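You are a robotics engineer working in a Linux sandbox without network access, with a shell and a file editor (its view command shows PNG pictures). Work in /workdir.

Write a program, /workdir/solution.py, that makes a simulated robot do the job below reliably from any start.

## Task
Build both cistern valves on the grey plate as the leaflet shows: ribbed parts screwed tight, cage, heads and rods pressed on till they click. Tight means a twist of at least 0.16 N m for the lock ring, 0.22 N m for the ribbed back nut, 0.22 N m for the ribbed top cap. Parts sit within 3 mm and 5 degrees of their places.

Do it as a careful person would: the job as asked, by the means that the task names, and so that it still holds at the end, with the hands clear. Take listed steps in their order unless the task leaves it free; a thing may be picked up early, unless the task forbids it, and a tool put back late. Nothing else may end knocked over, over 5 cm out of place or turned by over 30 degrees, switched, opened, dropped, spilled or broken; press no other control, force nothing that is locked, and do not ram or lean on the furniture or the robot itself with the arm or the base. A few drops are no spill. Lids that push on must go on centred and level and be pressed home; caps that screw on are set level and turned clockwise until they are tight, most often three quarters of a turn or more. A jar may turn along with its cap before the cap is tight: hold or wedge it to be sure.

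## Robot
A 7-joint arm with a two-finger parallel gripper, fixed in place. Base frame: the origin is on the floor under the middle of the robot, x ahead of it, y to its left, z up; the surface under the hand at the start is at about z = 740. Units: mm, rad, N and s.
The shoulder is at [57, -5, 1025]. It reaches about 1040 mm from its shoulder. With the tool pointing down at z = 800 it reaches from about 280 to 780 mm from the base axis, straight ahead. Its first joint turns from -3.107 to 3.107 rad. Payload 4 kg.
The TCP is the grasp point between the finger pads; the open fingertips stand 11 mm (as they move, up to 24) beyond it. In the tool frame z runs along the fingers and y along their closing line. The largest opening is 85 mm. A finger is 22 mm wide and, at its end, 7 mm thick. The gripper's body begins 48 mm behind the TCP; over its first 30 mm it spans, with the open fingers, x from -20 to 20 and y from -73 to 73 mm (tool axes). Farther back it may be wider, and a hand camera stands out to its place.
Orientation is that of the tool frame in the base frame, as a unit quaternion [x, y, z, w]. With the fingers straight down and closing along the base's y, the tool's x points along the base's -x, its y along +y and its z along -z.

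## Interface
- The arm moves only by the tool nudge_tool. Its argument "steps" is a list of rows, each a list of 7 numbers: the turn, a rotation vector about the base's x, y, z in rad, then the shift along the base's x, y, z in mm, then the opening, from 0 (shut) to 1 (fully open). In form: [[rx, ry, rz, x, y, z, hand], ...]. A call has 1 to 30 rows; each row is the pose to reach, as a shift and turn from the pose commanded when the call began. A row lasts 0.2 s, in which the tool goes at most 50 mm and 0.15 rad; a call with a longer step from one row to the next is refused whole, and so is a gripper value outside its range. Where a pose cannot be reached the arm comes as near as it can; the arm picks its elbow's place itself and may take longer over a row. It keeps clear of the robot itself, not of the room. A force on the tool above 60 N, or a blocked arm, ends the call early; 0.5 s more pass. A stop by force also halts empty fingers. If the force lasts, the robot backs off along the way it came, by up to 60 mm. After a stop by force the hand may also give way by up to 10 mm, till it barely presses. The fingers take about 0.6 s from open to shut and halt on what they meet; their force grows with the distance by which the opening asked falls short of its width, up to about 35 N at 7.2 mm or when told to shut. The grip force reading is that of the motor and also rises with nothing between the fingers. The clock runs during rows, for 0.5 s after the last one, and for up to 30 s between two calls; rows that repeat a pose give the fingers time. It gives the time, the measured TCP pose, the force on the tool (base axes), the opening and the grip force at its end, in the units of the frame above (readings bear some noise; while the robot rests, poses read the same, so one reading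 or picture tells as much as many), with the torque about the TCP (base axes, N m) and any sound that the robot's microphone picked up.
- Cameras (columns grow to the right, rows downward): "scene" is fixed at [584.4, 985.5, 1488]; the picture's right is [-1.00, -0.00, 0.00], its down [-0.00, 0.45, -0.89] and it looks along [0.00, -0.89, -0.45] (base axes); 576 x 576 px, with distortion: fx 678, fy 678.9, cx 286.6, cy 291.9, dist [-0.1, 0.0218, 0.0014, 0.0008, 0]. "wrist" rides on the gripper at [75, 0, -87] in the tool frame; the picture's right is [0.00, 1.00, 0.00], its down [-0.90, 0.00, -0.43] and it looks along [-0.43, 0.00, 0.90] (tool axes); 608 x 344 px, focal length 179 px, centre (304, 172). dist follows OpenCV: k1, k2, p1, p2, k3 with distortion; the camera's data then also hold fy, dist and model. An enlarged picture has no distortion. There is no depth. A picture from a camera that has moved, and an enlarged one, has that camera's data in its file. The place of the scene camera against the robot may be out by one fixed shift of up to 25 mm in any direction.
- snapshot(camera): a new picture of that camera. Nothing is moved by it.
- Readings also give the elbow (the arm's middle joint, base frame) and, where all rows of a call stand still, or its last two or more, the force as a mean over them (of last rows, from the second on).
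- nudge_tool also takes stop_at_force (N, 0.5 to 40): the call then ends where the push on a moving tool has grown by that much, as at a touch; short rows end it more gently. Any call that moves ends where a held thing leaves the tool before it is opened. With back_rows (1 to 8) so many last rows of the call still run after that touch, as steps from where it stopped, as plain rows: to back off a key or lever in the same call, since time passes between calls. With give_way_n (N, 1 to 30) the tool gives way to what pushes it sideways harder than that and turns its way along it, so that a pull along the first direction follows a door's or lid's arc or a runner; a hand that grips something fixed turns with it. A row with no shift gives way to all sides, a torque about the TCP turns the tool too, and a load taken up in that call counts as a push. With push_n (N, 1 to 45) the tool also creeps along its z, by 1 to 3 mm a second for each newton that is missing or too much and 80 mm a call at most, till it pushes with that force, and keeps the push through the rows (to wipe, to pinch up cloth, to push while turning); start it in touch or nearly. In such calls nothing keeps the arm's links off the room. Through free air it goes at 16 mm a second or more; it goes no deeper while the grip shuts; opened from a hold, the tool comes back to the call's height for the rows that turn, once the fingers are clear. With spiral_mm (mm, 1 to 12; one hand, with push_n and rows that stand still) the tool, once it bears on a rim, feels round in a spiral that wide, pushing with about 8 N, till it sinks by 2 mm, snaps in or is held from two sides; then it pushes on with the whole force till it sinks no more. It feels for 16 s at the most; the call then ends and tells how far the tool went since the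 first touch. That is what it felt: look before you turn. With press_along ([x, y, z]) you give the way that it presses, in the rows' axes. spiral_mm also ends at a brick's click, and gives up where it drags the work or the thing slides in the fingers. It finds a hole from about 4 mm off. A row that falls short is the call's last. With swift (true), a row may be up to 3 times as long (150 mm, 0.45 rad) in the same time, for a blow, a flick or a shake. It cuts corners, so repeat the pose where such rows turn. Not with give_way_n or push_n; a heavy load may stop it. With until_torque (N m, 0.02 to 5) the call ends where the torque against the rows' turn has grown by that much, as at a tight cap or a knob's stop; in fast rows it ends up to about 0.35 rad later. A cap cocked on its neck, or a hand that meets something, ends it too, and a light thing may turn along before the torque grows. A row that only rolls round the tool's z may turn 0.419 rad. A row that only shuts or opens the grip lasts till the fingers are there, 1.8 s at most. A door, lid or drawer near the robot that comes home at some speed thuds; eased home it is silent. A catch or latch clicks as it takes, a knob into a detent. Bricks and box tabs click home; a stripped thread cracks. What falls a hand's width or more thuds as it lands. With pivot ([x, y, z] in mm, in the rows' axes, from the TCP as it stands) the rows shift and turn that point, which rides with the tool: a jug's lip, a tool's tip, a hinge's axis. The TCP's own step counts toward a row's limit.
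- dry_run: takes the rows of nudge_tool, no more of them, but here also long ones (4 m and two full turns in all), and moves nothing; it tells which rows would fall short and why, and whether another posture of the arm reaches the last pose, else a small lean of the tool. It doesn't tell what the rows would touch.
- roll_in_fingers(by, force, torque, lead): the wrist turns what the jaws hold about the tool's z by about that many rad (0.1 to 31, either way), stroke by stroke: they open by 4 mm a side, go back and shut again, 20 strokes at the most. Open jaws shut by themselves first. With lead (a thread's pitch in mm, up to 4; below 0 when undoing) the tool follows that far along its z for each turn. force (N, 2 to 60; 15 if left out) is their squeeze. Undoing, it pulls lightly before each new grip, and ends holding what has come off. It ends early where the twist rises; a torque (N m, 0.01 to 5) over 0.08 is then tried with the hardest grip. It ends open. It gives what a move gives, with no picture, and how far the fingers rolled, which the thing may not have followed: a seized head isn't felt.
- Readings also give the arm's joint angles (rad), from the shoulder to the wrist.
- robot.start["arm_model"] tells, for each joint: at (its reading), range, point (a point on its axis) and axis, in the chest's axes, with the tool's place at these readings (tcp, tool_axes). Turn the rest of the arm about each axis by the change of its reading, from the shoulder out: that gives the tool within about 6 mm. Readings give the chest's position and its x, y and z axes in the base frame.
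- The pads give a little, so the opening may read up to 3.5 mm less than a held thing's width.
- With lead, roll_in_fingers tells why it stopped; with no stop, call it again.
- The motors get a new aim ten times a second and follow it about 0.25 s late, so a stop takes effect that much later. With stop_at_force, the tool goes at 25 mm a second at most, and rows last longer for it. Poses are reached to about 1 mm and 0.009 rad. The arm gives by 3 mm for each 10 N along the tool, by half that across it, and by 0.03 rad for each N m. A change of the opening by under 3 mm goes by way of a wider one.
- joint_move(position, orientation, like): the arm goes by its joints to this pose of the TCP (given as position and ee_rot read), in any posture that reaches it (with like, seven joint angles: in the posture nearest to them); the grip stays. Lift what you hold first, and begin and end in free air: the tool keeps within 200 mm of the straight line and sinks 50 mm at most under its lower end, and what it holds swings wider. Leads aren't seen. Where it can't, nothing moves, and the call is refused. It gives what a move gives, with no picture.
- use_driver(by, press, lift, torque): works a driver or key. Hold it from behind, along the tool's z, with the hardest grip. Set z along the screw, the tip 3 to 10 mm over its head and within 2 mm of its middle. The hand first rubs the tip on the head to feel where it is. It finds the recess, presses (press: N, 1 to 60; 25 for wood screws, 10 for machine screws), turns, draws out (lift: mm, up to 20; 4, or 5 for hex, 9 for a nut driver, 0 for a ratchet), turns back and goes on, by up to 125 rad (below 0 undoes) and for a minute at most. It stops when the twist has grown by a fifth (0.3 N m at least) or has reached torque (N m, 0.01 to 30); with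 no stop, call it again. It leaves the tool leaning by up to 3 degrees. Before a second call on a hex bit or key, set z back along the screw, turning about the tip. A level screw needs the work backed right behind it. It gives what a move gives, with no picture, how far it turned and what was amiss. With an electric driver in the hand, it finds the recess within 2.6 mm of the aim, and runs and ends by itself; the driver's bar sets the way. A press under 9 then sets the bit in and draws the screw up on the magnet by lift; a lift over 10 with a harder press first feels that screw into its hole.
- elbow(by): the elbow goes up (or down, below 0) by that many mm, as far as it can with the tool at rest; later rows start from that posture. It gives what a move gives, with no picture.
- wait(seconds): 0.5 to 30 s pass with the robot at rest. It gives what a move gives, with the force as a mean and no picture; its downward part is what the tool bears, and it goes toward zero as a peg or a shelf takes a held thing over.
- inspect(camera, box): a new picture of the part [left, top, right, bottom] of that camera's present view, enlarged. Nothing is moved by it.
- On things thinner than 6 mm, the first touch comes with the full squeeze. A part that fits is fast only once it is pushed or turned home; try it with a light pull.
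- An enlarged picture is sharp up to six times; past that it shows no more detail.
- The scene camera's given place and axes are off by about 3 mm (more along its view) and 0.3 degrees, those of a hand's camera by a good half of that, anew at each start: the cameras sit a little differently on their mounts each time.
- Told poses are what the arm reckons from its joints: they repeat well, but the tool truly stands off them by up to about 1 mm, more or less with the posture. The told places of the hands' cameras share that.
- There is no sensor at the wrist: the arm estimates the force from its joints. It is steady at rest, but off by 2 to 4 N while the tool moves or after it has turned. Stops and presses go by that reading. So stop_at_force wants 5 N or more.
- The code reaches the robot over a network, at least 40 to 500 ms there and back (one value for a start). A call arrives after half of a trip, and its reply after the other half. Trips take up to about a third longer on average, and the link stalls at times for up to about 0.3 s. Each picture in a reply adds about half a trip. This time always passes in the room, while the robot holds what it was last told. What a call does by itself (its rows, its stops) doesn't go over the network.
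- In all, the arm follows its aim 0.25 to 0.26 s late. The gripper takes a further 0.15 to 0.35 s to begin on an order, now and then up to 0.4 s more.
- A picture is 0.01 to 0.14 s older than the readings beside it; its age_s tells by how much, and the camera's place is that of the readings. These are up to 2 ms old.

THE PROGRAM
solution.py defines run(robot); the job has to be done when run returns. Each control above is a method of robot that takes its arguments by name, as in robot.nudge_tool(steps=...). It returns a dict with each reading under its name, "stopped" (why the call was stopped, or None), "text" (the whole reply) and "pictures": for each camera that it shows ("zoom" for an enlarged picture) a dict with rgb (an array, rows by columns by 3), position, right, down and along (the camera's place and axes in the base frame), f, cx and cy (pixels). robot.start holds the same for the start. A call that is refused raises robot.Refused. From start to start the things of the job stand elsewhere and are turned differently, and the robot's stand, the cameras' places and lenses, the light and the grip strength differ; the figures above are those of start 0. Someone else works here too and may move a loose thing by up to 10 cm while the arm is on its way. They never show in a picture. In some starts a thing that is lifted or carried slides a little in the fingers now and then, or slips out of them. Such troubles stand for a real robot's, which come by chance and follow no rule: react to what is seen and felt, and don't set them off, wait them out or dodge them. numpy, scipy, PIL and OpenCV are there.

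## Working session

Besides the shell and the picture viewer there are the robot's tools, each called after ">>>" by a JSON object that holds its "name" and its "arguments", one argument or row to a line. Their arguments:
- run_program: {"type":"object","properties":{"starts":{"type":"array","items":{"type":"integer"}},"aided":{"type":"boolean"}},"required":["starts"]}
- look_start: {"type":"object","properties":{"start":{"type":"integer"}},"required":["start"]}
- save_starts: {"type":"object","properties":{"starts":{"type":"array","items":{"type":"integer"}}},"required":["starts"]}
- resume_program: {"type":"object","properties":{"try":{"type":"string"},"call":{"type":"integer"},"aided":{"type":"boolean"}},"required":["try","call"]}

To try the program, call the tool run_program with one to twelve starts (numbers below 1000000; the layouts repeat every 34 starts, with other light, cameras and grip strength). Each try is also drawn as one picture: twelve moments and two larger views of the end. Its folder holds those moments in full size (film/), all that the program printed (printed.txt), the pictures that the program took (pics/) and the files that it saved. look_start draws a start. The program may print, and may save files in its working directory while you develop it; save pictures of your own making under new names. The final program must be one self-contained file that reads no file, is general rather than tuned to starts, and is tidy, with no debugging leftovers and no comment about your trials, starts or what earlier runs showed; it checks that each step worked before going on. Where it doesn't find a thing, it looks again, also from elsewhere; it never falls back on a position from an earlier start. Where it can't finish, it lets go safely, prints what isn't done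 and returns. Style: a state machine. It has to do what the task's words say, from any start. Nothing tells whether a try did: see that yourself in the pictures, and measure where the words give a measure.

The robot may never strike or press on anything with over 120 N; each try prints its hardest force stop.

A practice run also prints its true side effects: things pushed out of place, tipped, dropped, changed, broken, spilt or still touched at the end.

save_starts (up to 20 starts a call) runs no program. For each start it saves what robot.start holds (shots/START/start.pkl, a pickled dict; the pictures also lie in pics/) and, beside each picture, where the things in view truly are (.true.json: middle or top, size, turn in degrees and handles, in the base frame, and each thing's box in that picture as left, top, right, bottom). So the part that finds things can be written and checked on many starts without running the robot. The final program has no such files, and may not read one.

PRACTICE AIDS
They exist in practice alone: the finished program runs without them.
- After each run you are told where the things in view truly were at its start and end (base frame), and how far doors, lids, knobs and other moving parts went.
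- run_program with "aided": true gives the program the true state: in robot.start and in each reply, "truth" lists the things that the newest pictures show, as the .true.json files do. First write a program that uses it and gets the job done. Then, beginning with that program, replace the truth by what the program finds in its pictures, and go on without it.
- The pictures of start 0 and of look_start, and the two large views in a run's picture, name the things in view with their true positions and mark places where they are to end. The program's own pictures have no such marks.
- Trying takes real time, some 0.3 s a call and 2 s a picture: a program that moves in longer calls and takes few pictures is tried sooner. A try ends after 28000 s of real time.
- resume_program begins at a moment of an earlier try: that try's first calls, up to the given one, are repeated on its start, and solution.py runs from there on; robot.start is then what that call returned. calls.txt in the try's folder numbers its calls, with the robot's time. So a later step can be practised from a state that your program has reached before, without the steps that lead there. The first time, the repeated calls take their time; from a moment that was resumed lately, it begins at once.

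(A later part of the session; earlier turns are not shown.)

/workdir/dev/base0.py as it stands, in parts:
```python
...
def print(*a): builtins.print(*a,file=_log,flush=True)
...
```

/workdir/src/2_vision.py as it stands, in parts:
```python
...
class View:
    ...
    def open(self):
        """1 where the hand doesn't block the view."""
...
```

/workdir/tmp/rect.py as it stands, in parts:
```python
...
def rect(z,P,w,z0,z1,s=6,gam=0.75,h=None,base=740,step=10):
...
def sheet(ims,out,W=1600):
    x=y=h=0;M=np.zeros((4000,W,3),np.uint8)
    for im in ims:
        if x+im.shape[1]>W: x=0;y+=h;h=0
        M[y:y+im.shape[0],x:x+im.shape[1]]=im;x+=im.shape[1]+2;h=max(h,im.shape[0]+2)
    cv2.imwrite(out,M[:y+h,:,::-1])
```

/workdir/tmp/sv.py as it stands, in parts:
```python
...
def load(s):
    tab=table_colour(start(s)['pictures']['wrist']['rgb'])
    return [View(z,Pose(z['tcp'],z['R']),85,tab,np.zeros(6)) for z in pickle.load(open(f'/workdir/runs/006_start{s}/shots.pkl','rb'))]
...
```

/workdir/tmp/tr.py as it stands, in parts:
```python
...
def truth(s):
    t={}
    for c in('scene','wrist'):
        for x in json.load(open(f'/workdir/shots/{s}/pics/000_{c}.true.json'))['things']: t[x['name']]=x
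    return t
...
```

```bash
cd /workdir && cat src/3_arm.py src/4_job.py dev/shim.py dev/e1.py
```

```text
# ---------------------------------------------------------------- the arm

UPPER_ARM, FOREARM, HAND_LENGTH = 420.8, 314.3, 309.5
ACROSS = np.array([0.0, 1.0, 0.0])


class Trouble(Exception):
    """A step that did not work."""


def posture(pose):
    """The joint angles that reach the pose with the elbow up."""
    wrist = pose.p - HAND_LENGTH * pose.R[:, 2] - SHOULDER
    bend = np.arccos(np.clip((wrist @ wrist - UPPER_ARM ** 2 - FOREARM ** 2) / (2 * UPPER_ARM * FOREARM), -1, 1))
    lean = (np.arctan2(np.hypot(*wrist[:2]), wrist[2])
            - np.arctan2(FOREARM * np.sin(bend), UPPER_ARM + FOREARM * np.cos(bend)))
    m = tool_axes(azimuth_of(wrist), np.pi - lean - bend).T @ pose.R
    return np.array([azimuth_of(wrist), lean, 0.0, bend, -np.arctan2(-m[1, 2], -m[0, 2]),
                     np.arccos(np.clip(m[2, 2], -1, 1)), -np.arctan2(-m[2, 1], m[2, 0])])


def tool_at(joints):
    pose = Pose(SHOULDER)
    signs = (1, 1, -1, 1, -1, 1, -1)
    lengths = (0, UPPER_ARM, 0, FOREARM, 0, HAND_LENGTH, 0)
    for i, (angle, sign, length) in enumerate(zip(joints, signs, lengths)):
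        R = pose.R @ turn(sign * angle * (ACROSS if i % 2 else UP))
        pose = Pose(pose.p + length * R[:, 2], R)
    return Pose(pose.p, pose.R @ turn(np.pi * UP))


def strain(pose):
    """0 for a pose that is easy to reach, rising toward the joints' ends; inf beyond them."""
    q = posture(pose)
    room = np.array([q[3] - 0.25, 2.45 - q[3], 2.3 - abs(q[4]), q[5] - 0.1, 1.97 - q[5], 2.9 - abs(q[6])])
    return np.inf if room.min() < 0 else float((np.maximum(1 - room / 0.4, 0) ** 2).sum())


def between(a, b, share):
    return Pose(a.p + share * (b.p - a.p), turn(share * turn_vector(b.R @ a.R.T)) @ a.R)


class Arm:
    """The robot's calls, in terms of poses. Keeps the commanded pose as its aim."""

    def __init__(self, robot):
        self.robot = robot
        self.mount = np.zeros(6)
        self.table = table_colour(robot.snapshot(camera="wrist")["pictures"]["wrist"]["rgb"])
        self.read(robot.wait(seconds=0.5))
        self.aim, self.order = self.pose, min(self.opening, FULL_OPENING)

    def read(self, reply):
        self.reply = reply
        self.pose = Pose(np.array(reply["position"], float), Rotation.from_quat(reply["ee_rot"]).as_matrix())
        self.joints = np.array(reply["joint angles"], float)
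        self.opening = reply["grip_width"]
        self.force = np.array(reply.get("mean force", reply["force"]), float)
        self.torque = np.array(reply["ft_torque"], float)
        return reply

    def jump(self, pose):
        """Goes by the joints, which also puts the elbow back up."""
        self.read(self.robot.joint_move(position=pose.p.tolist(), like=posture(pose).tolist(),
                                        orientation=Rotation.from_matrix(pose.R).as_quat().tolist()))
        return self.arrive(pose)

    def arrive(self, pose):
        there = (not self.reply["stopped"] and np.linalg.norm(pose.p - self.pose.p) < 15
                 and np.linalg.norm(turn_vector(pose.R @ self.pose.R.T)) < 0.08)
        self.aim = pose if there else self.pose
        return there

    def follow(self, poses, **options):
        """One row for each pose. False if the arm was stopped on the way."""
        for first in range(0, len(poses), 30):
            batch = poses[first:first + 30]
            rows = [[*turn_vector(pose.R @ self.aim.R.T).tolist(), *(pose.p - self.aim.p).tolist(),
                     float(self.order / FULL_OPENING)] for pose in batch]
            self.read(self.robot.nudge_tool(steps=rows, **options))
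            if not self.arrive(batch[-1]):
                return False
        return True

    def move(self, pose, step=30.0, **options):
        """Goes straight to the pose, by that many mm a row."""
        rows = int(max(np.linalg.norm(pose.p - self.aim.p) / step,
                       np.linalg.norm(turn_vector(pose.R @ self.aim.R.T)) / 0.13)) + 1
        return self.follow([between(self.aim, pose, (i + 1) / rows) for i in range(rows)] + [pose], **options)

    def rise(self, by, **options):
        return self.move(self.aim.shifted(by * UP), **options)

    def grip(self, opening):
        self.order = float(np.clip(opening, 0, FULL_OPENING))
        self.follow([self.aim])

    def press(self, force, rows, **options):
        """Pushes straight down with that force."""
        self.follow([self.aim] * rows, push_n=force, press_along=[0, 0, -1], **options)
        self.aim = self.pose

    def picture(self, box):
        zoom = self.robot.inspect(camera="wrist", box=[int(v) for v in box])["pictures"]["zoom"]
        return View(zoom, self.pose, self.opening, self.table, self.mount)

    def look_at(self, points, margin):
        """An enlarged picture that takes in the points and a margin round them."""
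        v = (self.pose @ CAMERA).inverse().apply(points.reshape(-1, 3))
        depth = np.maximum(v[:, 2:], 20)
        low, high = ((v[:, :2] - margin) / depth).min(0), ((v[:, :2] + margin) / depth).max(0)
        half = PICTURE / 2 * np.clip((FOCAL * (high - low) / PICTURE).max(), 1 / 5, 1)
        centre = np.clip(PICTURE / 2 + FOCAL * (low + high) / 2, half, PICTURE - half)
        return self.picture([*(centre - half), *(centre + half)])


# ---------------------------------------------------------------- the bench

WIDE_BOX = (114, 0, 494, 215)


class Bench:
    """What is known of the things on the table."""

    def __init__(self):
        self.parts = valve_set()
        self.plan = self.plate = self.rack = self.leaflets = None
        self.axis = {}

    def __getitem__(self, name):
        return next(part for part in self.parts if part.name == name)

    def take_in(self, plan):
        """Finds the plate, the rack and the leaflets on the plan."""
        self.plan = plan
        self.plate = self.plate or plan.plate()
        if self.plate is None:
            return
        for valve, side in (("flush", -1), ("fill", 1)):
            self.axis.setdefault(valve, self.plate.apply(side * VALVE_SPACING / 2 * heading(0)))
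        self.rack = plan.rack()
        fixed = gaps(self.furniture(), plan.points)[0].min(-1)
        covered = plan.top & ~plan.bare & (fixed > 12)
        leaflets = covered & (plan.depth(plan.depth(covered) > 42) > -75)
        self.leaflets = -plan.depth(leaflets)
        self.free = (fixed > 3) & (plan.depth(covered) < 42) & (plan.depth(plan.top) > -6)

    def furniture(self):
        plate = block(self.plate.p, PLATE_HEIGHT, 1, PLATE_HALF, azimuth_of(self.plate.R[:, 0]))
        return [plate] + [self.rack] * (self.rack is not None)

    def find_standing(self):
        """Gives each loose part the best of the places that no better match has taken."""
        loose = [part for part in self.parts if not part.fitted]
        offers = [(score, part, pose) for part in loose for score, pose in self.plan.candidates(part, self.free)]
        found = {}
        for score, part, pose in sorted(offers, key=lambda offer: -offer[0]):
            taken = any(apart(pose.p, other_pose.p) < part.shape.radius + other.shape.radius - 4
                        for other, other_pose in found.items())
            if score > 0.28 and part not in found and not taken:
                found[part] = pose
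                log("found", part.name, pose.p, score)
        for part in loose:
            part.pose = found.get(part)

    def blocks(self, without=()):
        blocks = self.furniture()
        blocks += shape_blocks(SEAT, Pose(self.axis["flush"])) + shape_blocks(STEM, Pose(self.axis["fill"]))
        for part in self.parts:
            if part.pose is not None and part not in without:
                blocks += shape_blocks(part.shape, part.pose)
        return np.array(blocks)

    def clearance(self, points, blocks):
        """The least distance from the points to anything but the table."""
        middle = (points.min(0) + points.max(0)) / 2
        near = gaps(blocks, middle)[0] < np.hypot(*np.ptp(points, axis=0)[:2]) / 2 + 30
        near &= blocks[:, 2] > points[:, 2].min() - 30
        height = points[:, 2] - TABLE
        leaflets = np.maximum(self.plan.lookup(self.leaflets, points) + 0.2 * np.minimum(height, 150),
                              height - LEAFLET_HEIGHT)
        least = min(30.0, leaflets.min())
        if near.any():
            beside, above = gaps(blocks[near], points[points[:, 2] < blocks[near, 2].max() + 30])
            least = min(least, np.maximum(beside, above).min())
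        return least


def hold(width, tips, azimuth, tilt=0.0):
    """The tool's pose for a hold on something upright whose foot is at the origin."""
    R = tool_axes(azimuth, tilt)
    pinch = np.array([-min(6.0, 20 * np.sin(tilt)), 0, tip_reach(width) - 4])
    lowest = np.array([-11.0, 0, tip_reach(width)])
    return Pose(np.r_[-(R @ pinch)[:2], tips - (R @ lowest)[2]], R)


# ---------------------------------------------------------------- the job

class Job:
    def __init__(self, robot):
        self.arm = Arm(robot)
        self.bench = Bench()
        self.part = None
        self.held = None

    def body(self):
        """Points on the hand and on what it holds, in the tool frame."""
        points = hand_points(round(self.arm.opening))
        if self.held is None:
            return points
        return np.vstack([points, self.held.apply(self.part.shape.facets[:, 0])])

    def travel(self, goal):
        """Goes up, across by the joints as low as is clear, and down to the goal."""
        arm, body = self.arm, self.body()
        blocks = self.bench.blocks([self.part] if self.held else [])
        for level in np.arange(min(arm.aim.p[2], goal.p[2]), TABLE + 460, 20):
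            first, last = (pose.shifted(max(level - pose.p[2], 0) * UP) for pose in (arm.aim, goal))
            first, last = within_reach(first), within_reach(last)
            a, b = posture(first), posture(last)
            room = [self.bench.clearance(tool_at(a + share * (b - a)).apply(body), blocks)
                    for share in np.linspace(0, 1, 25)]
            if min(room) >= 18:
                break
        log("travel level", level - TABLE, min(room))
        if np.linalg.norm(first.p - arm.aim.p) > 1:
            arm.move(first)
        arm.jump(last)
        if np.linalg.norm(last.p - goal.p) > 0.01:
            arm.move(goal, 20)

    def survey(self):
        arm, views = self.arm, []

        def look(azimuth, reach, tilt):
            arm.jump(Pose(at_height(SHOULDER + reach * heading(azimuth), 360), tool_axes(azimuth, tilt)))
            views.append(arm.picture(WIDE_BOX))

        start = bearing(arm.pose.p)
        for way in (1, -1):
            azimuths = []
            for azimuth in start + way * np.arange(0.19, 2, 0.38):
                look(azimuth, 560, 0.28)
                azimuths.append(azimuth)
                ahead = np.array([at_height(SHOULDER + r * heading(azimuth + way * 0.42), 0)
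                                  for r in range(560, 800, 10)])
                if views[-1].sample(views[-1].colours["table"], ahead).mean() < 0.15:
                    break
            for azimuth in azimuths[::-1]:
                look(azimuth, 400, 0.03)
        self.bench.take_in(Plan(views))
        self.bench.find_standing()

    def calibrate(self):
        arm, bench, sightings = self.arm, self.bench, []
        arm.grip(FULL_OPENING)
        turns = [-2.3, -0.8, 0.8, 2.3]
        for index, (valve, shape) in enumerate((("flush", SEAT), ("fill", STEM))):
            foot = bench.axis[valve]
            for angle, height in zip(turns, (180, 250, 180, 250) if index == 0 else (175,) * 4):
                self.travel(Pose(at_height(foot, height), tool_axes(bearing(foot) + angle)))
                sightings.append((arm.look_at(foot + shape.facets, 10), shape, index))
            turns.reverse()
        arm.mount, (flush, fill) = calibrate(sightings, [bench.axis["flush"], bench.axis["fill"]])
        log("cal", arm.mount[:3], np.degrees(arm.mount[3:]), flush, fill, apart(flush, fill), bench.axis,
            [round(edge_support(v, s, Pose((flush, fill)[i])), 2) for v, s, i in sightings])
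        bench.axis = {"flush": flush, "fill": fill}
        bench.plate = Pose((flush + fill) / 2, turn(azimuth_of(fill - flush) * UP))

    def plan_grasp(self):
        part = self.part
        blocks, best = self.bench.blocks([part]), (np.inf, None, None, None)
        for tilt in np.arange(0, 0.75, 0.1):
            for angle in np.arange(-2.8, 2.81, 0.14):
                pose = hold(part.width, part.tips, bearing(part.pose.p) + angle, tilt).shifted(part.pose.p)
                cost = 4 * strain(pose) + strain(pose.shifted(90 * UP)) + 0.3 * abs(angle) + 10 * tilt + 2 * (tilt > 0)
                for spare in (16, 9):
                    if cost < best[0]:
                        room = self.bench.clearance(pose.apply(hand_points(round(part.width + spare))), blocks)
                        total = cost + 0.1 * max(15 - room, 0) ** 2 + 0.2 * (16 - spare)
                        if total < best[0]:
                            best = (total, pose, part.width + spare, (angle, tilt, room))
        log("grasp", best[0], best[2:])
        return best[1:3]

    def pick(self):
        arm, part = self.arm, self.part
        pose, opening = self.plan_grasp()
        self.travel(pose.shifted((part.shape.height - part.tips + 45) * UP))
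        arm.grip(opening)
        view = arm.look_at(part.pose.apply(part.shape.facets), 12)
        seen = face_sockets([view], part, fit_shape([view], part.shape, part.pose, reaches=(8, 4, 2, 1)))
        log("locate", seen.p, seen.p - part.pose.p, likeness([view], part, seen))
        show(view, part.shape, seen, "locate")
        pose, part.pose = pose.shifted(seen.p - part.pose.p), seen
        arm.move(pose.shifted((part.shape.height - part.tips + 8) * UP), 15)
        arm.move(pose, 5, stop_at_force=8)
        arm.grip(0)
        self.held = arm.pose.inverse() @ part.pose
        arm.rise(25, step=10)

    def target(self):
        part, bench = self.part, self.bench
        if part.shape is ROD:
            side = 1 if part.colour == "orange" else -1
            return at_height(bench["rod head"].pose.apply(np.array([side * SOCKET_OFFSET, 0, 36])), 0)
        return bench.axis[part.valve]

    def carry(self):
        arm, part, bench = self.arm, self.part, self.bench
        foot = self.target()
        blocks, best = bench.blocks([p for p in bench.parts if p is part]), (np.inf, None)
        yaws = [azimuth_of(bench.plate.R[:, 0])] if part.name == "rod head" else np.arange(0, 2 * np.pi, 0.14)
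        for yaw in yaws:
            high = Pose(at_height(foot, part.entry + 25), turn(yaw * UP)) @ self.held.inverse()
            low = high.shifted((self.lowest() - part.entry - 25) * UP)
            room = bench.clearance(low.apply(hand_points(round(part.width + 12))), blocks)
            cost = 4 * strain(low) + strain(high) + 0.3 * abs(posture(high)[6]) + 0.1 * max(15 - room, 0) ** 2
            if cost < best[0] or best[1] is None:
                best = (cost, high, room)
        log("place", best[0], best[2])
        self.travel(best[1])
        guess = arm.pose @ self.held
        view = arm.look_at(guess.apply(part.shape.facets), 8)
        seen = fit_shape([view], part.shape, guess)
        free = fit_shape([view], part.shape, seen, FREE, (3, 2, 1))
        log("held", (seen.p - guess.p) @ arm.pose.R, likeness([view], part, seen), "free",
            (free.p - guess.p) @ arm.pose.R, np.degrees(turn_vector(free.R @ guess.R.T) @ arm.pose.R),
            likeness([view], part, free))
        show(view, part.shape, seen, "held")
        self.held = arm.pose.inverse() @ seen
        arm.move(Pose(at_height(foot, part.entry + 8), arm.aim.R @ self.held.R) @ self.held.inverse(), 8)

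    def lowest(self):
        """How low the held part's foot can go before its guide nears the palm."""
        part = self.part
        return max(part.home, part.entry + 5 - PALM - self.held.p[2])

    def foot(self):
        return (self.arm.pose @ self.held).p[2] - TABLE

    def insert(self):
        arm, part = self.arm, self.part
        low = self.lowest() - (12 if self.lowest() == part.home else 0)
        arm.rise(low - self.foot(), step=3, stop_at_force=7)
        log("insert foot", self.foot(), "entry", part.entry, "home", part.home)

    def release(self):
        arm, part = self.arm, self.part
        part.pose, self.held = arm.pose @ self.held, None
        part.pose.p[2] = TABLE + part.home
        arm.grip(part.width + 12)
        arm.rise(max(TABLE + part.entry + 60 - arm.aim.p[2], 70), step=15)
        part.fitted = True
        view = arm.look_at(part.pose.apply(part.shape.facets), 20)
        show(view, part.shape, part.pose, "placed")


def within_reach(pose):
    """The pose, drawn toward the robot as far as is needed to reach it."""
    for _ in range(40):
        if posture(pose)[3] > 0.25:
            break
        pose = pose.shifted(-4 * heading(bearing(pose.p)))
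    return pose


# ======== DEV SHIM
import pickle, time, os, sys, traceback
np.set_printoptions(suppress=True, precision=2, linewidth=250)
_log=open('log.txt','w'); _n=[0]; _truth={}; _t0=time.time()
def log(*a):
    print(_n[0],*[('%.2f'%x if isinstance(x,float) else x) for x in a],file=_log,flush=True)
def show(view,shape,pose,tag):
    im=cv2.resize(view.rgb,None,fx=1.5,fy=1.5,interpolation=cv2.INTER_CUBIC)
    P=pose.apply(shape.edges(pose.inverse().apply(view.eye),3)[0])
    for u in (view.project(P)+.5)*1.5-.5: cv2.circle(im,tuple(np.round(np.clip(u,-9999,9999)*16).astype(int).tolist()),10,(255,0,255),-1,cv2.LINE_AA,4)
    cv2.putText(im,f'{_n[0]} {tag}',(200,16),0,.55,(255,255,0))
    cv2.imwrite(f'v{_n[0]:04d}_{tag}.jpg',im[:,190:-190,::-1])
_known=('stopped','text','time_s','position','ee_rot','force','ft_torque','grip_width','grasp_force','joint angles','elbow','chest position','chest axes','pictures','truth','mean force',"joints allow a turn about the tool's z of",'taken')
class Spy:
    def __init__(s,r): s.r=r; s.start=r.start; s.Refused=r.Refused
    def __getattr__(s,name):
        f=getattr(s.r,name)
        def g(**kw):
            try: r=f(**kw)
            except Exception as e:
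                log('  !REFUSED',name,e); raise
            _n[0]+=1
            for t in r.get('truth') or []: _truth[t['name']]=t
            o={k:v for k,v in kw.items() if k not in('steps','position','orientation','like','camera','press_along')}
            if 'steps' in kw: o['n']=len(kw['steps']); o['last']=np.round(kw['steps'][-1],2).tolist()
            if 'position' in r: log('  >',name[:5],o,r['position'],'F',r.get('mean force',r['force']),'T',r['ft_torque'],'w',r['grip_width'],'q3,6,7',[round(r['joint angles'][i],2) for i in (2,5,6)],'t',r['time_s'],r['stopped'] or '',{k:v for k,v in r.items() if k not in _known} or '')
            return r
        return g
def tru(name):
    t=_truth.get(name); return t and (t['centre'],'foot',t['foot_top_z'][0]-740,'yaw',t['yaw'],'tilt',t['tilt'],{k:v for k,v in t.items() if k not in('name','centre','size','yaw','tilt','foot_top_z','box')})
def run(robot):
    j=Job(Spy(robot)); j.survey(); j.calibrate()
    for p in j.bench.parts[:4]:
        log('=====',p.name); j.part=p
        j.pick(); log('truth',tru(p.name)); j.carry(); log('truth',tru(p.name)); j.insert(); j.release(); log('truth',tru(p.name))
```

```bash
cd /workdir && ls runs/007_start6 runs/004_start0 | head -80; cut -c1-260 runs/007_start6/log.txt | sed -n '40,150p'; cat tmp/mont.py tmp/tr.py tmp/rect.py tmp/cal.py
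```

```text
runs/004_start0:
calls.txt
film
film.png
pics
printed.txt
shots.pkl
solution.py

runs/007_start6:
calls.txt
film
film.png
log.txt
pics
printed.txt
solution.py
v0046_locate.jpg
v0053_held.jpg
v0058_placed.jpg
v0062_locate.jpg
v0069_held.jpg
v0074_placed.jpg
v0077_locate.jpg
v0084_held.jpg
v0089_placed.jpg
v0092_locate.jpg
v0099_held.jpg
v0104_placed.jpg
36   > joint {} [496.1, -355.1, 915.3] F [1.4, 0.5, 1.2] T [-0.12, 0.2, -0.08] w 85.20 q3,6,7 [0.01, 1.18, 2.31] t 82.00  
37 travel level 175.00 30.00
38   > joint {} [495.9, -354.8, 915.4] F [3.3, -0.5, 1.1] T [0.21, 0.31, -0.2] w 85.20 q3,6,7 [0.01, 1.18, 0.81] t 88.10  
39 travel level 175.00 30.00
40   > joint {} [496.3, -355.0, 915.5] F [1.2, 0.2, 1.2] T [0.07, 0.22, -0.06] w 85.20 q3,6,7 [0.02, 1.18, -0.78] t 94.60  
41 travel level 175.00 30.00
42   > joint {} [496.0, -355.1, 915.1] F [-0.8, -0.3, 0.0] T [0.09, -0.05, 0.07] w 85.20 q3,6,7 [0.02, 1.17, -2.29] t 100.70  
43 cal [ 0.6  -1.36  3.12] [-0.12 -0.   -0.  ] [ 565.36 -283.33  740.  ] [ 491.22 -357.46  740.  ] 104.85 {'flush': array([ 572.05, -281.1 ,  740.  ]), 'fill': array([ 495.95, -354.9 ,  740.  ])} [0.7, 0.66, 0.6, 0.72, 0.46, 0.39, 0.46, 0.43]
43 ===== rubber washer
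43 grasp 0.00 (50, (np.float64(2.6645352591003757e-15), np.float64(0.0), 30.0))
43 travel level 76.68 30.00
44   > joint {} [288.9, -400.0, 817.2] F [2.1, -0.6, 2.0] T [0.09, 0.16, -0.17] w 85.20 q3,6,7 [0.01, 0.73, 0.0] t 109.70  
45   > nudge {'n': 1, 'last': [0.0, 0.0, 0.0, 0.0, 0.0, 0.0, 0.59]} [289.0, -400.0, 817.3] F [2.07, -0.29, 1.81] T [0.04, 0.19, -0.17] w 50.40 q3,6,7 [0.01, 0.73, 0.0] t 111.20  
46 locate [ 288.67 -399.15  740.  ] [0.06 0.82 0.  ] 0.72
47   > nudge {'n': 4, 'last': [0.0, 0.0, 0.0, 0.06, 0.82, -37.0, 0.59]} [288.6, -398.6, 779.4] F [1.0, -0.3, 0.1] T [0.23, 0.08, 0.0] w 49.90 q3,6,7 [0.01, 0.63, 0.01] t 113.70  
48   > nudge {'stop_at_force': 8, 'n': 4, 'last': [0.0, 0.0, 0.0, 0.0, 0.0, -14.3, 0.59]} [288.7, -399.0, 764.9] F [-0.1, 0.2, 1.2] T [-0.23, -0.03, 0.03] w 49.90 q3,6,7 [0.01, 0.59, 0.01] t 115.50  
49   > nudge {'n': 1, 'last': [0.0, 0.0, 0.0, 0.0, 0.0, 0.0, 0.0]} [288.8, -399.1, 765.2] F [0.24, -0.15, 1.2] T [-0.18, 0.03, 0.05] w 33.10 q3,6,7 [0.01, 0.59, 0.01] t 117.80  
50   > nudge {'n': 4, 'last': [0.0, 0.0, 0.0, 0.0, 0.0, 25.0, 0.0]} [288.5, -399.2, 790.0] F [0.5, -0.5, 0.0] T [-0.02, 0.03, 0.04] w 33.10 q3,6,7 [0.01, 0.66, 0.01] t 119.50  
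50 truth ([288.0, -399.0, 770.0], 'foot', 25.0, 'yaw', 149.0, 'tilt', 1, {})
50 place 10.06 4.98
50 travel level 150.38 19.79
51   > nudge {'n': 5, 'last': [0.0, 0.0, 0.0, 0.0, 0.0, 100.0, 0.0]} [288.8, -399.2, 890.6] F [0.6, 0.5, 0.5] T [-0.19, 0.1, 0.01] w 33.10 q3,6,7 [0.02, 0.92, 0.01] t 121.60  
52   > joint {} [491.2, -356.9, 917.5] F [0.6, -0.8, 1.5] T [-0.01, 0.12, 0.02] w 33.10 q3,6,7 [-0.01, 1.18, 0.05] t 123.90  
53 held [-0.02  0.25  0.  ] 0.68 free [-1.05  0.22  1.1 ] [ 0.4  -2.9   0.16] 0.69
54   > nudge {'n': 4, 'last': [0.0, 0.0, 0.0, 0.17, 0.19, -17.0, 0.0]} [491.4, -357.2, 901.3] F [1.1, 0.1, 0.8] T [-0.03, 0.22, 0.01] w 33.10 q3,6,7 [-0.0, 1.14, 0.05] t 126.30  
54 truth ([491.0, -357.0, 881.0], 'foot', 136.0, 'yaw', 173.0, 'tilt', 1, {})
55   > nudge {'stop_at_force': 7, 'n': 27, 'last': [0.0, 0.0, 0.0, 0.0, 0.0, -76.3, 0.0]} [492.1, -357.1, 827.1] F [-0.6, 1.0, 1.4] T [-0.26, -0.25, 0.14] w 33.10 q3,6,7 [0.0, 0.96, 0.05] t 132.80 stopped in row 27: the force on the tool changed by as much as 
55 insert foot 61.90 entry 128 home 16
56   > nudge {'n': 1, 'last': [0.0, 0.0, 0.0, 0.0, 0.0, 0.0, 0.54]} [492.3, -357.1, 827.1] F [-0.8, 1.11, 1.22] T [-0.3, -0.29, 0.14] w 46.40 q3,6,7 [0.0, 0.96, 0.05] t 134.30  
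57   > nudge {'n': 8, 'last': [0.0, 0.0, 0.0, 0.0, 0.0, 100.9, 0.54]} [492.1, -356.7, 927.4] F [0.0, -0.8, 0.4] T [-0.09, -0.06, -0.07] w 46.40 q3,6,7 [0.01, 1.21, 0.06] t 136.90  
58 truth ([492.0, -357.0, 764.0], 'foot', 20.0, 'yaw', 176.0, 'tilt', 0, {})
58 ===== flush seal
58 grasp 0.21 (40, (np.float64(2.6645352591003757e-15), np.float64(0.0), np.float64(18.53076550367473)))
58 travel level 102.45 19.65
59   > joint {} [739.2, -166.4, 842.2] F [-0.6, 0.6, 1.2] T [-0.32, -0.2, -0.09] w 46.40 q3,6,7 [-0.0, 1.44, -0.01] t 140.70  
60   > nudge {'n': 3, 'last': [0.0, 0.0, 0.0, 0.0, 0.0, -20.0, 0.54]} [739.0, -166.6, 822.6] F [-0.1, 0.9, 0.5] T [-0.19, -0.11, -0.09] w 46.40 q3,6,7 [-0.0, 1.4, -0.01] t 142.20  
61   > nudge {'n': 1, 'last': [0.0, 0.0, 0.0, 0.0, 0.0, 0.0, 0.47]} [739.1, -166.6, 822.9] F [0.2, 1.2, 0.79] T [-0.26, -0.09, -0.12] w 40.40 q3,6,7 [-0.0, 1.4, -0.01] t 144.30  
62 locate [ 738.84 -167.32  740.  ] [-0.48 -0.48  0.  ] 0.73
63   > nudge {'n': 4, 'last': [0.0, 0.0, 0.0, -0.48, -0.48, -37.0, 0.47]} [738.5, -167.3, 785.6] F [-1.6, 1.5, 0.3] T [-0.32, -0.25, -0.11] w 40.40 q3,6,7 [-0.0, 1.31, -0.0] t 146.70  
64   > nudge {'stop_at_force': 8, 'n': 5, 'last': [0.0, 0.0, 0.0, 0.0, 0.0, -15.8, 0.47]} [738.5, -167.2, 769.6] F [0.2, -2.6, 0.8] T [0.28, -0.04, 0.1] w 40.40 q3,6,7 [-0.0, 1.28, -0.0] t 148.70  
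65   > nudge {'n': 1, 'last': [0.0, 0.0, 0.0, 0.0, 0.0, 0.0, 0.0]} [738.6, -167.2, 770.1] F [0.62, -3.01, 0.92] T [0.38, 0.03, 0.09] w 22.80 q3,6,7 [-0.0, 1.28, -0.0] t 150.40  
66   > nudge {'n': 4, 'last': [0.0, 0.0, 0.0, 0.0, 0.0, 25.0, 0.0]} [738.6, -167.2, 794.5] F [0.3, -0.4, -0.6] T [0.12, 0.13, 0.1] w 22.80 q3,6,7 [-0.0, 1.33, -0.0] t 152.20  
66 truth ([738.0, -167.0, 772.0], 'foot', 25.0, 'yaw', -125.0, 'tilt', 1, {})
66 place 9.70 5.15
66 travel level 94.65 19.85
67   > nudge {'n': 3, 'last': [0.0, 0.0, 0.0, 0.0, 0.0, 40.0, 0.0]} [738.4, -167.1, 834.3] F [1.2, -0.5, 0.6] T [0.09, 0.21, 0.21] w 22.80 q3,6,7 [-0.0, 1.42, -0.0] t 153.90  
68   > joint {} [565.0, -283.5, 878.9] F [0.2, -0.4, 0.7] T [0.13, -0.07, -0.08] w 22.80 q3,6,7 [0.03, 1.12, 0.03] t 156.80  
69 held [ 0.21 -0.31  0.  ] 0.65 free [-0.58 -0.25  1.49] [-0.49 -0.14  0.04] 0.70
70   > nudge {'n': 4, 'last': [0.0, 0.0, -0.0, -0.33, -0.17, -17.0, 0.0]} [564.6, -283.5, 861.1] F [-0.4, -1.7, 0.0] T [0.33, -0.2, 0.06] w 22.80 q3,6,7 [0.01, 1.08, 0.02] t 159.30  
70 truth ([564.0, -283.0, 838.0], 'foot', 91.0, 'yaw', -140.0, 'tilt', 0, {})
71   > nudge {'stop_at_force': 7, 'n': 26, 'last': [0.0, 0.0, 0.0, 0.0, 0.0, -73.0, 0.0]} [565.0, -283.1, 802.0] F [0.5, 0.4, 0.7] T [-0.14, 0.08, -0.04] w 22.80 q3,6,7 [0.01, 0.95, 0.02] t 165.00 stopped in row 23: the force on the tool changed by as much as 
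71 insert foot 31.90 entry 83 home 30
72   > nudge {'n': 1, 'last': [0.0, 0.0, 0.0, 0.0, 0.0, 0.0, 0.42]} [564.9, -283.1, 802.0] F [0.6, 0.26, 0.37] T [-0.11, 0.08, -0.03] w 36.80 q3,6,7 [0.01, 0.95, 0.02] t 166.60  
73   > nudge {'n': 7, 'last': [0.0, 0.0, 0.0, 0.0, 0.0, 81.0, 0.42]} [565.0, -283.5, 882.4] F [2.1, 0.8, -1.0] T [-0.08, 0.34, 0.12] w 36.80 q3,6,7 [0.01, 1.13, 0.02] t 168.90  
74 truth ([565.0, -283.0, 779.0], 'foot', 32.0, 'yaw', -140.0, 'tilt', 0, {})
74 ===== ribbed back nut
74 grasp 0.00 (57, (np.float64(2.6645352591003757e-15), np.float64(0.0), np.float64(29.27621072621696)))
74 travel level 82.96 19.95
75   > joint {} [563.9, -435.0, 822.9] F [0.9, 0.7, -0.2] T [-0.27, 0.06, -0.07] w 36.80 q3,6,7 [0.02, 1.25, 0.01] t 172.00  
76   > nudge {'n': 1, 'last': [0.0, 0.0, 0.0, 0.0, 0.0, 0.0, 0.67]} [563.9, -435.1, 822.7] F [1.21, 0.69, -0.33] T [-0.2, 0.11, -0.07] w 56.90 q3,6,7 [0.02, 1.25, 0.01] t 173.50  
77 locate [ 563.05 -434.9   740.  ] [-0.58  0.34  0.  ] 0.49
78   > nudge {'n': 4, 'last': [0.0, 0.0, 0.0, -0.58, 0.34, -37.0, 0.67]} [562.8, -434.8, 785.8] F [2.0, 0.8, -1.0] T [-0.19, 0.28, 0.17] w 56.90 q3,6,7 [0.02, 1.17, 0.01] t 176.00  
79   > nudge {'stop_at_force': 8, 'n': 6, 'last': [0.0, 0.0, 0.0, 0.0, 0.0, -20.9, 0.67]} [562.9, -434.7, 764.5] F [0.2, -0.6, 1.3] T [0.07, 0.2, -0.02] w 56.90 q3,6,7 [0.02, 1.13, 0.01] t 178.10  
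80   > nudge {'n': 1, 'last': [0.0, 0.0, 0.0, 0.0, 0.0, 0.0, 0.0]} [563.4, -435.3, 766.2] F [-0.97, 0.39, 2.72] T [-0.19, -0.09, -0.14] w 34.80 q3,6,7 [0.02, 1.14, 0.01] t 180.40  
81   > nudge {'n': 4, 'last': [0.0, 0.0, 0.0, 0.0, 0.0, 25.0, 0.0]} [563.1, -434.7, 789.9] F [0.0, 0.2, -0.4] T [-0.09, 0.06, -0.18] w 34.80 q3,6,7 [0.02, 1.18, 0.01] t 182.20  
81 truth ([563.0, -434.0, 772.0], 'foot', 24.0, 'yaw', -165.0, 'tilt', 0, {})
81 place 10.05 4.98
81 travel level 170.06 24.21
82   > nudge {'n': 6, 'last': [0.0, 0.0, 0.0, 0.0, 0.0, 120.0, 0.0]} [562.7, -434.8, 910.5] F [-2.4, -0.2, 1.2] T [0.13, -0.13, -0.05] w 34.80 q3,6,7 [0.03, 1.46, 0.01] t 184.40  
83   > joint {} [491.6, -357.9, 919.5] F [1.0, 0.2, 0.6] T [-0.02, 0.17, -0.28] w 33.60 q3,6,7 [0.02, 1.18, -0.01] t 187.10  
84 held [1.4  0.28 0.  ] 0.42 free [-0.87  0.17  3.07] [ 0.53 -2.32  0.02] 0.45
85   > nudge {'n': 4, 'last': [-0.0, 0.0, -0.0, -0.88, 1.13, -17.0, 0.0]} [490.6, -356.4, 902.4] F [1.5, 0.9, 0.2] T [-0.09, 0.36, -0.18] w 33.60 q3,6,7 [0.02, 1.13, -0.01] t 189.60  
85 truth ([490.0, -356.0, 884.0], 'foot', 136.0, 'yaw', -152.0, 'tilt', 0, {})
86   > nudge {'stop_at_force': 7, 'n': 27, 'last': [0.0, 0.0, 0.0, 0.0, 0.0, -77.4, 0.0]} [490.6, -357.0, 827.0] F [-1.7, -0.5, 4.7] T [0.17, 0.0, 0.01] w 33.60 q3,6,7 [0.02, 0.95, 0.0] t 196.00  
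86 insert foot 60.80 entry 128 home 25
87   > nudge {'n': 1, 'last': [0.0, 0.0, 0.0, 0.0, 0.0, 0.0, 0.62]} [490.7, -357.1, 827.0] F [-1.48, -0.65, 4.58] T [0.22, -0.03, 0.01] w 52.80 q3,6,7 [0.02, 0.95, 0.0] t 197.60  
88   > nudge {'n': 8, 'last': [0.0, 0.0, 0.0, 0.0, 0.0, 103.2, 0.62]} [490.5, -356.6, 928.1] F [-2.0, -0.7, 0.1] T [0.03, -0.4, 0.11] w 52.80 q3,6,7 [0.03, 1.19, -0.0] t 200.10  
89 truth ([491.0, -357.0, 788.0], 'foot', 40.0, 'yaw', -148.0, 'tilt', 0, {})
89 ===== overflow pipe
89 grasp 3.28 (46, (np.float64(2.6645352591003757e-15), np.float64(0.1), 30.0))
89 travel level 188.00 30.00
90   > joint {} [673.5, -351.4, 944.2] F [-2.9, -0.3, 1.0] T [-0.16, -0.33, 0.12] w 52.80 q3,6,7 [0.01, 1.51, 0.01] t 203.90  
91   > nudge {'n': 1, 'last': [0.0, 0.0, 0.0, 0.0, 0.0, 0.0, 0.54]} [673.4, -351.4, 944.3] F [-2.76, -0.82, 0.74] T [-0.03, -0.3, 0.09] w 46.00 q3,6,7 [0.01, 1.51, 0.01] t 205.40  
92 locate [ 672.46 -351.93  740.  ] [-0.39 -0.64  0.  ] 0.58
93   > nudge {'n': 4, 'last': [0.0, 0.0, 0.0, -0.39, -0.64, -37.0, 0.54]} [672.4, -351.2, 907.1] F [-1.5, -0.3, 1.5] T [-0.03, -0.25, -0.01] w 45.60 q3,6,7 [0.01, 1.4, 0.01] t 207.90  
94   > nudge {'stop_at_force': 8, 'n': 9, 'last': [0.0, 0.0, 0.0, 0.0, 0.0, -37.5, 0.54]} [672.4, -351.7, 869.5] F [-0.5, -0.3, -0.7] T [0.09, -0.08, 0.13] w 45.60 q3,6,7 [0.01, 1.29, 0.01] t 210.60  
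95   > nudge {'n': 1, 'last': [0.0, 0.0, 0.0, 0.0, 0.0, 0.0, 0.0]} [672.4, -351.7, 869.8] F [-0.22, -0.3, -0.59] T [0.02, 0.0, 0.12] w 30.00 q3,6,7 [0.01, 1.29, 0.01] t 212.90  
96   > nudge {'n': 4, 'last': [0.0, 0.0, 0.0, 0.0, 0.0, 25.0, 0.0]} [672.3, -351.8, 894.5] F [1.1, -0.7, -0.4] T [0.06, 0.13, 0.1] w 30.00 q3,6,7 [0.01, 1.36, 0.01] t 214.70  
96 truth ([672.0, -351.0, 832.0], 'foot', 25.0, 'yaw', 99.0, 'tilt', 0, {})
96 place 0.00 30.00
96 travel level 194.72 18.70
97   > nudge {'n': 3, 'last': [0.0, 0.0, 0.0, 0.0, 0.0, 40.0, 0.0]} [672.5, -351.7, 934.3] F [0.1, -0.7, -0.4] T [0.22, 0.05, -0.04] w 30.00 q3,6,7 [0.02, 1.48, 0.01] t 216.30  
98   > joint {} [565.0, -283.0, 977.8] F [-0.3, 0.1, -2.3] T [0.02, -0.01, 0.04] w 30.00 q3,6,7 [0.01, 1.21, -0.0] t 219.20  
99 held [ 0.43 -0.05  0.04] 0.42 free [-0.36 -0.13  0.73] [ 0.08 -0.18  0.01] 0.46
100   > nudge {'n': 4, 'last': [0.0, -0.0, 0.0, -0.4, 0.17, -17.0, 0.0]} [564.7, -283.1, 961.0] F [0.3, -0.3, -0.8] T [0.16, 0.11, 0.06] w 30.00 q3,6,7 [0.01, 1.16, -0.0] t 221.70  
100 truth ([565.0, -283.0, 899.0], 'foot', 91.0, 'yaw', 99.0, 'tilt', 0, {})
101   > nudge {'stop_at_force': 7, 'n': 21, 'last': [0.0, 0.0, 0.0, 0.0, 0.0, -59.2, 0.0]} [565.3, -283.1, 905.7] F [-0.4, -0.4, 0.6] T [0.04, -0.06, 0.11] w 30.00 q3,6,7 [0.01, 1.02, -0.0] t 227.00 stopped in row 21: the force on the tool changed by as much a
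101 insert foot 35.90 entry 83 home 44
102   > nudge {'n': 1, 'last': [0.0, 0.0, 0.0, 0.0, 0.0, 0.0, 0.49]} [565.3, -283.0, 905.7] F [-0.23, 0.23, 0.23] T [-0.01, -0.04, 0.09] w 41.50 q3,6,7 [0.01, 1.02, -0.0] t 228.90  
103   > nudge {'n': 6, 'last': [0.0, 0.0, 0.0, 0.0, 0.0, 70.0, 0.49]} [565.2, -282.6, 975.3] F [0.8, 0.2, -1.0] T [-0.19, 0.08, 0.11] w 41.50 q3,6,7 [0.01, 1.2, -0.0] t 231.10  
104 truth ([565.0, -283.0, 844.0], 'foot', 36.0, 'yaw', 99.0, 'tilt', 0, {})
import sys
from PIL import Image
def mont(fs,out,cols=2,scale=1.0):
    ims=[Image.open(f).convert('RGB') for f in fs]
    ims=[i.resize((int(i.width*scale),int(i.height*scale)),Image.LANCZOS) for i in ims]
    w=max(i.width for i in ims);h=max(i.height for i in ims)
    rows=(len(ims)+cols-1)//cols
    M=Image.new('RGB',(w*cols,h*rows))
    for k,i in enumerate(ims): M.paste(i,((k%cols)*w,(k//cols)*h))
    M.save(out)
if __name__=='__main__':
    mont(sys.argv[4:],sys.argv[1],int(sys.argv[2]),float(sys.argv[3]))
import pickle,json,numpy as np
def truth(s):
    t={}
    for c in('scene','wrist'):
        for x in json.load(open(f'/workdir/shots/{s}/pics/000_{c}.true.json'))['things']: t[x['name']]=x
    return t
def start(s): return pickle.load(open(f'/workdir/shots/{s}/start.pkl','rb'))
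import numpy as np, cv2, pickle
def proj(z,P):
    A=np.column_stack([z['right'],z['down'],z['along']]); v=(P-z['position'])@A
    return v[...,:2]/v[...,2:]*z['f']+[z['cx']-.5,z['cy']-.5]
def rect(z,P,w,z0,z1,s=6,gam=0.75,h=None,base=740,step=10):
    d=P[:2]-z['position'][:2]; d/=np.linalg.norm(d); h=np.array([d[1],-d[0],0]) if h is None else np.array(h,float)
    u,v=np.meshgrid(np.arange(-w*s,w*s)/s,np.arange(z1*s,z0*s,-1)/s)
    Q=np.array([P[0],P[1],base])+u[...,None]*h+v[...,None]*[0,0,1]
    m=proj(z,Q).astype(np.float32); im=cv2.remap(z['rgb'],m[...,0],m[...,1],cv2.INTER_CUBIC)
    im=(255*(im/255.)**gam).astype(np.uint8); ov=im.copy()
    for x in range(-w//step*step+step,w,step): cv2.line(ov,(int((x+w)*s),0),(int((x+w)*s),9999),(0,255,255),1)
    for y in range(z0//step*step+step,z1,step):
        cv2.line(ov,(0,int((z1-y)*s)),(9999,int((z1-y)*s)),(0,255,255),1)
    im=cv2.addWeighted(im,.7,ov,.3,0)
    for y in range(z0//step*step+step,z1,step): cv2.putText(im,str(y),(0,int((z1-y)*s)),0,.4,(255,255,0))
    return im
def sheet(ims,out,W=1600):
    x=y=h=0;M=np.zeros((4000,W,3),np.uint8)
    for im in ims:
        if x+im.shape[1]>W: x=0;y+=h;h=0
        M[y:y+im.shape[0],x:x+im.shape[1]]=im;x+=im.shape[1]+2;h=max(h,im.shape[0]+2)
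    cv2.imwrite(out,M[:y+h,:,::-1])
import sys; sys.path.append('../dev')
from vis0 import *; from shapes0 import *; from rect import sheet; import pickle; from tr import truth
np.set_printoptions(suppress=True,precision=2,linewidth=200)
S=pickle.load(open('../runs/004_start0/shots.pkl','rb'));T=truth(0)
pos={n:np.array([*t['centre'][:2],740.]) for n,t in T.items()}; pos['seat']=np.array([566,-284.3,740]);pos['stem']=np.array([491,-359.3,740])
Rs={n:np.eye(3) for n in pos}; Rs['rod head']=turn([0,0,np.radians(26)])
names=list(pos); obs=[]
for z in S:
    if z['tag']=='hand': continue
    v=View(z)
    for n in names:
        u=v.project(pos[n]+[[0,0,0],[0,0,Shape(*PROF[n]).height]])
        if n==z['tag'] or (z['tag']=='plate' and n in('seat','stem')): obs.append((n,v))
cal=np.zeros(6); off=np.zeros((len(obs),2))
prof={n:[(s[0],np.array(s[1],float)) if isinstance(s,tuple) else (0,np.array(s,float)) for s in PROF[n]] for n in names}
p0={n:[p.copy() for _,p in prof[n]] for n in names}
idx={};k=6+2*len(names)+2*len(obs);k0=k
for n in names:
    for a,(o,p) in enumerate(prof[n]):
        for j in range(len(p)): idx[n,a,j]=k;k+=2
for it in range(10):
    Js,Ss,Ws=[],[],[]
    for oi,(n,v) in enumerate(obs):
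        v.set(cal); sh=Shape(*prof[n]); R=Rs[n]; P,Tn,I=sh.edges(R.T@(v.eye-pos[n]),2.0)
        rad=unit((P-np.array([sh.solids[a][0] for a in I[:,0]]))*[1,1,0])@R.T
        P=P@R.T+pos[n]; uv,nn,s,w=v.probe(P,Tn@R.T,14)
        g=np.stack([((v.project(P+.01*e)-uv)*nn).sum(1)/.01 for e in np.eye(3)],1)
        J=np.zeros((len(P),k)); J[:,:3]=-g@v.A; J[:,3:6]=-np.cross(P-v.eye,g)@v.A
        i=6+2*names.index(n);J[:,i:i+2]=g[:,:2]; i=6+2*len(names)+2*oi;J[:,i:i+2]=g[:,:2]
        ii=np.array([idx[n,a,j] for a,j,_ in I]); J[np.arange(len(P)),ii]=(g*rad).sum(1); J[np.arange(len(P)),ii+1]=g[:,2]
        Js.append(J);Ss.append(s);Ws.append(w)
    prior=np.r_[[1]*3,[3e5]*3,[.01]*(2*len(names)),[100]*(2*len(obs)),[1e6 if it<4 else 20]*(k-k0)]
    pull=np.zeros(k); pull[:6]=-cal; pull[6+2*len(names):k0]=-off.ravel()
    for (n,a,j),i in idx.items(): pull[i:i+2]=p0[n][a][j]-prof[n][a][1][j]
    x,m=settle(np.vstack(Js),np.vstack(Ss),np.vstack(Ws),[[6,4],[3,3],[2,2],[1.5,1.5],[2.5,2],[2,1.5],[1.5,1],[1,1],[1,1],[1,1]][it],prior,pull=pull)
    cal+=x[:6]; off+=x[6+2*len(names):k0].reshape(-1,2)
    for i,n in enumerate(names): pos[n][:2]+=x[6+2*i:8+2*i]
    for (n,a,j),i in idx.items():
        if prof[n][a][1][j,0]>0: prof[n][a][1][j]+=x[i:i+2]
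    if it in (3,9): print(cal[:3],np.degrees(cal[3:]),m.mean(),off.std())
for n in names: print(n,pos[n][:2],' | '.join(' '.join('%.1f,%.1f'%tuple(q) for q in p) for _,p in prof[n]))
ims=[];cnt={}
for oi,(n,v) in enumerate(obs):
    cnt[n]=cnt.get(n,0)+1
    if cnt[n]>1: continue
    v.set(cal);R=Rs[n];P=Shape(*prof[n]).edges(R.T@(v.eye-pos[n]),3)[0]@R.T+pos[n]+[*off[oi],0]
    ims.append(crop(v,P,draw(v,P,1.5),1.5))
ims.sort(key=lambda i:-i.shape[0]);sheet(ims,'a.png',1600)
```

View /workdir/start0/pics/000_scene.png

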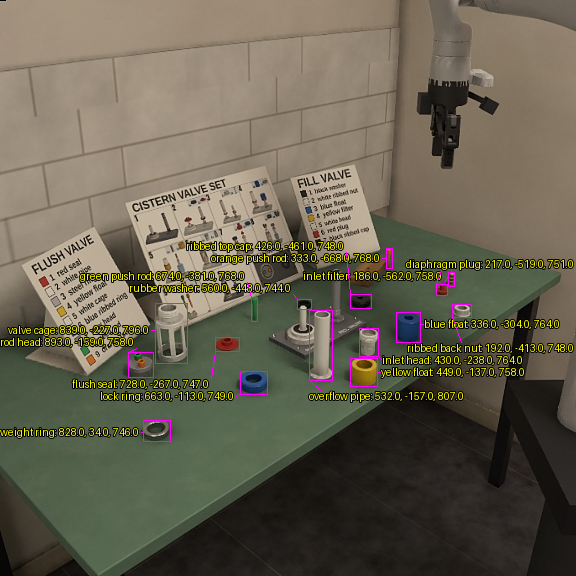

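```bash
cd /workdir/tmp && cat > q.py <<'E'
from rect import *; from tr import truth
S=pickle.load(open('../runs/004_start0/shots.pkl','rb'));T=truth(0)
print([z['tag'] for z in S])
for n,t in T.items(): print(n,t['size'],t['foot_top_z'])
ims=[]
for z in S:
    if z['tag']=='ribbed back nut': ims.append(cv2.resize(z['rgb'][:,130:-130],None,fx=1.5,fy=1.5))
    if z['tag']=='plate': ims.append(rect(z,np.array([491,-359.3,0]),30,0,140,4))
sheet(ims,'a.png')
E
python3 q.py; cd ..; python3 tmp/mont.py tmp/b.png 3 1 runs/007_start6/v0077* runs/007_start6/v0084* runs/007_start6/v0089*
```

```text
['hand', 'hand', 'hand', 'hand', 'weight ring', 'weight ring', 'lock ring', 'lock ring', 'rod head', 'rod head', 'valve cage', 'valve cage', 'overflow pipe', 'overflow pipe', 'yellow float', 'yellow float', 'flush seal', 'flush seal', 'green push rod', 'green push rod', 'inlet head', 'inlet head', 'plate', 'plate', 'plate', 'plate', 'plate', 'plate', 'rubber washer', 'rubber washer', 'blue float', 'blue float', 'ribbed top cap', 'ribbed top cap', 'orange push rod', 'orange push rod', 'ribbed back nut', 'ribbed back nut', 'diaphragm plug', 'diaphragm plug', 'inlet filter', 'inlet filter']
flush seal [50.0, 48.0, 14.0] [740.0, 754.0]
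overflow pipe [46.0, 44.0, 135.0] [740.0, 875.0]
weight ring [46.0, 44.0, 12.0] [740.0, 752.0]
yellow float [49.0, 47.0, 36.0] [740.0, 776.0]
rubber washer [34.0, 32.0, 9.0] [740.0, 749.0]
blue float [50.0, 48.0, 48.0] [740.0, 788.0]
inlet filter [11.0, 11.0, 37.0] [740.0, 777.0]
diaphragm plug [28.0, 28.0, 23.0] [740.0, 763.0]
valve cage [60.0, 60.0, 112.0] [740.0, 852.0]
lock ring [52.0, 52.0, 19.0] [740.0, 759.0]
rod head [49.0, 49.0, 36.0] [740.0, 776.0]
green push rod [14.0, 14.0, 56.0] [740.0, 796.0]
orange push rod [14.0, 14.0, 56.0] [740.0, 796.0]
ribbed back nut [41.0, 39.0, 16.0] [740.0, 756.0]
inlet head [37.0, 37.0, 49.0] [740.0, 789.0]
ribbed top cap [48.0, 48.0, 17.0] [740.0, 757.0]
```

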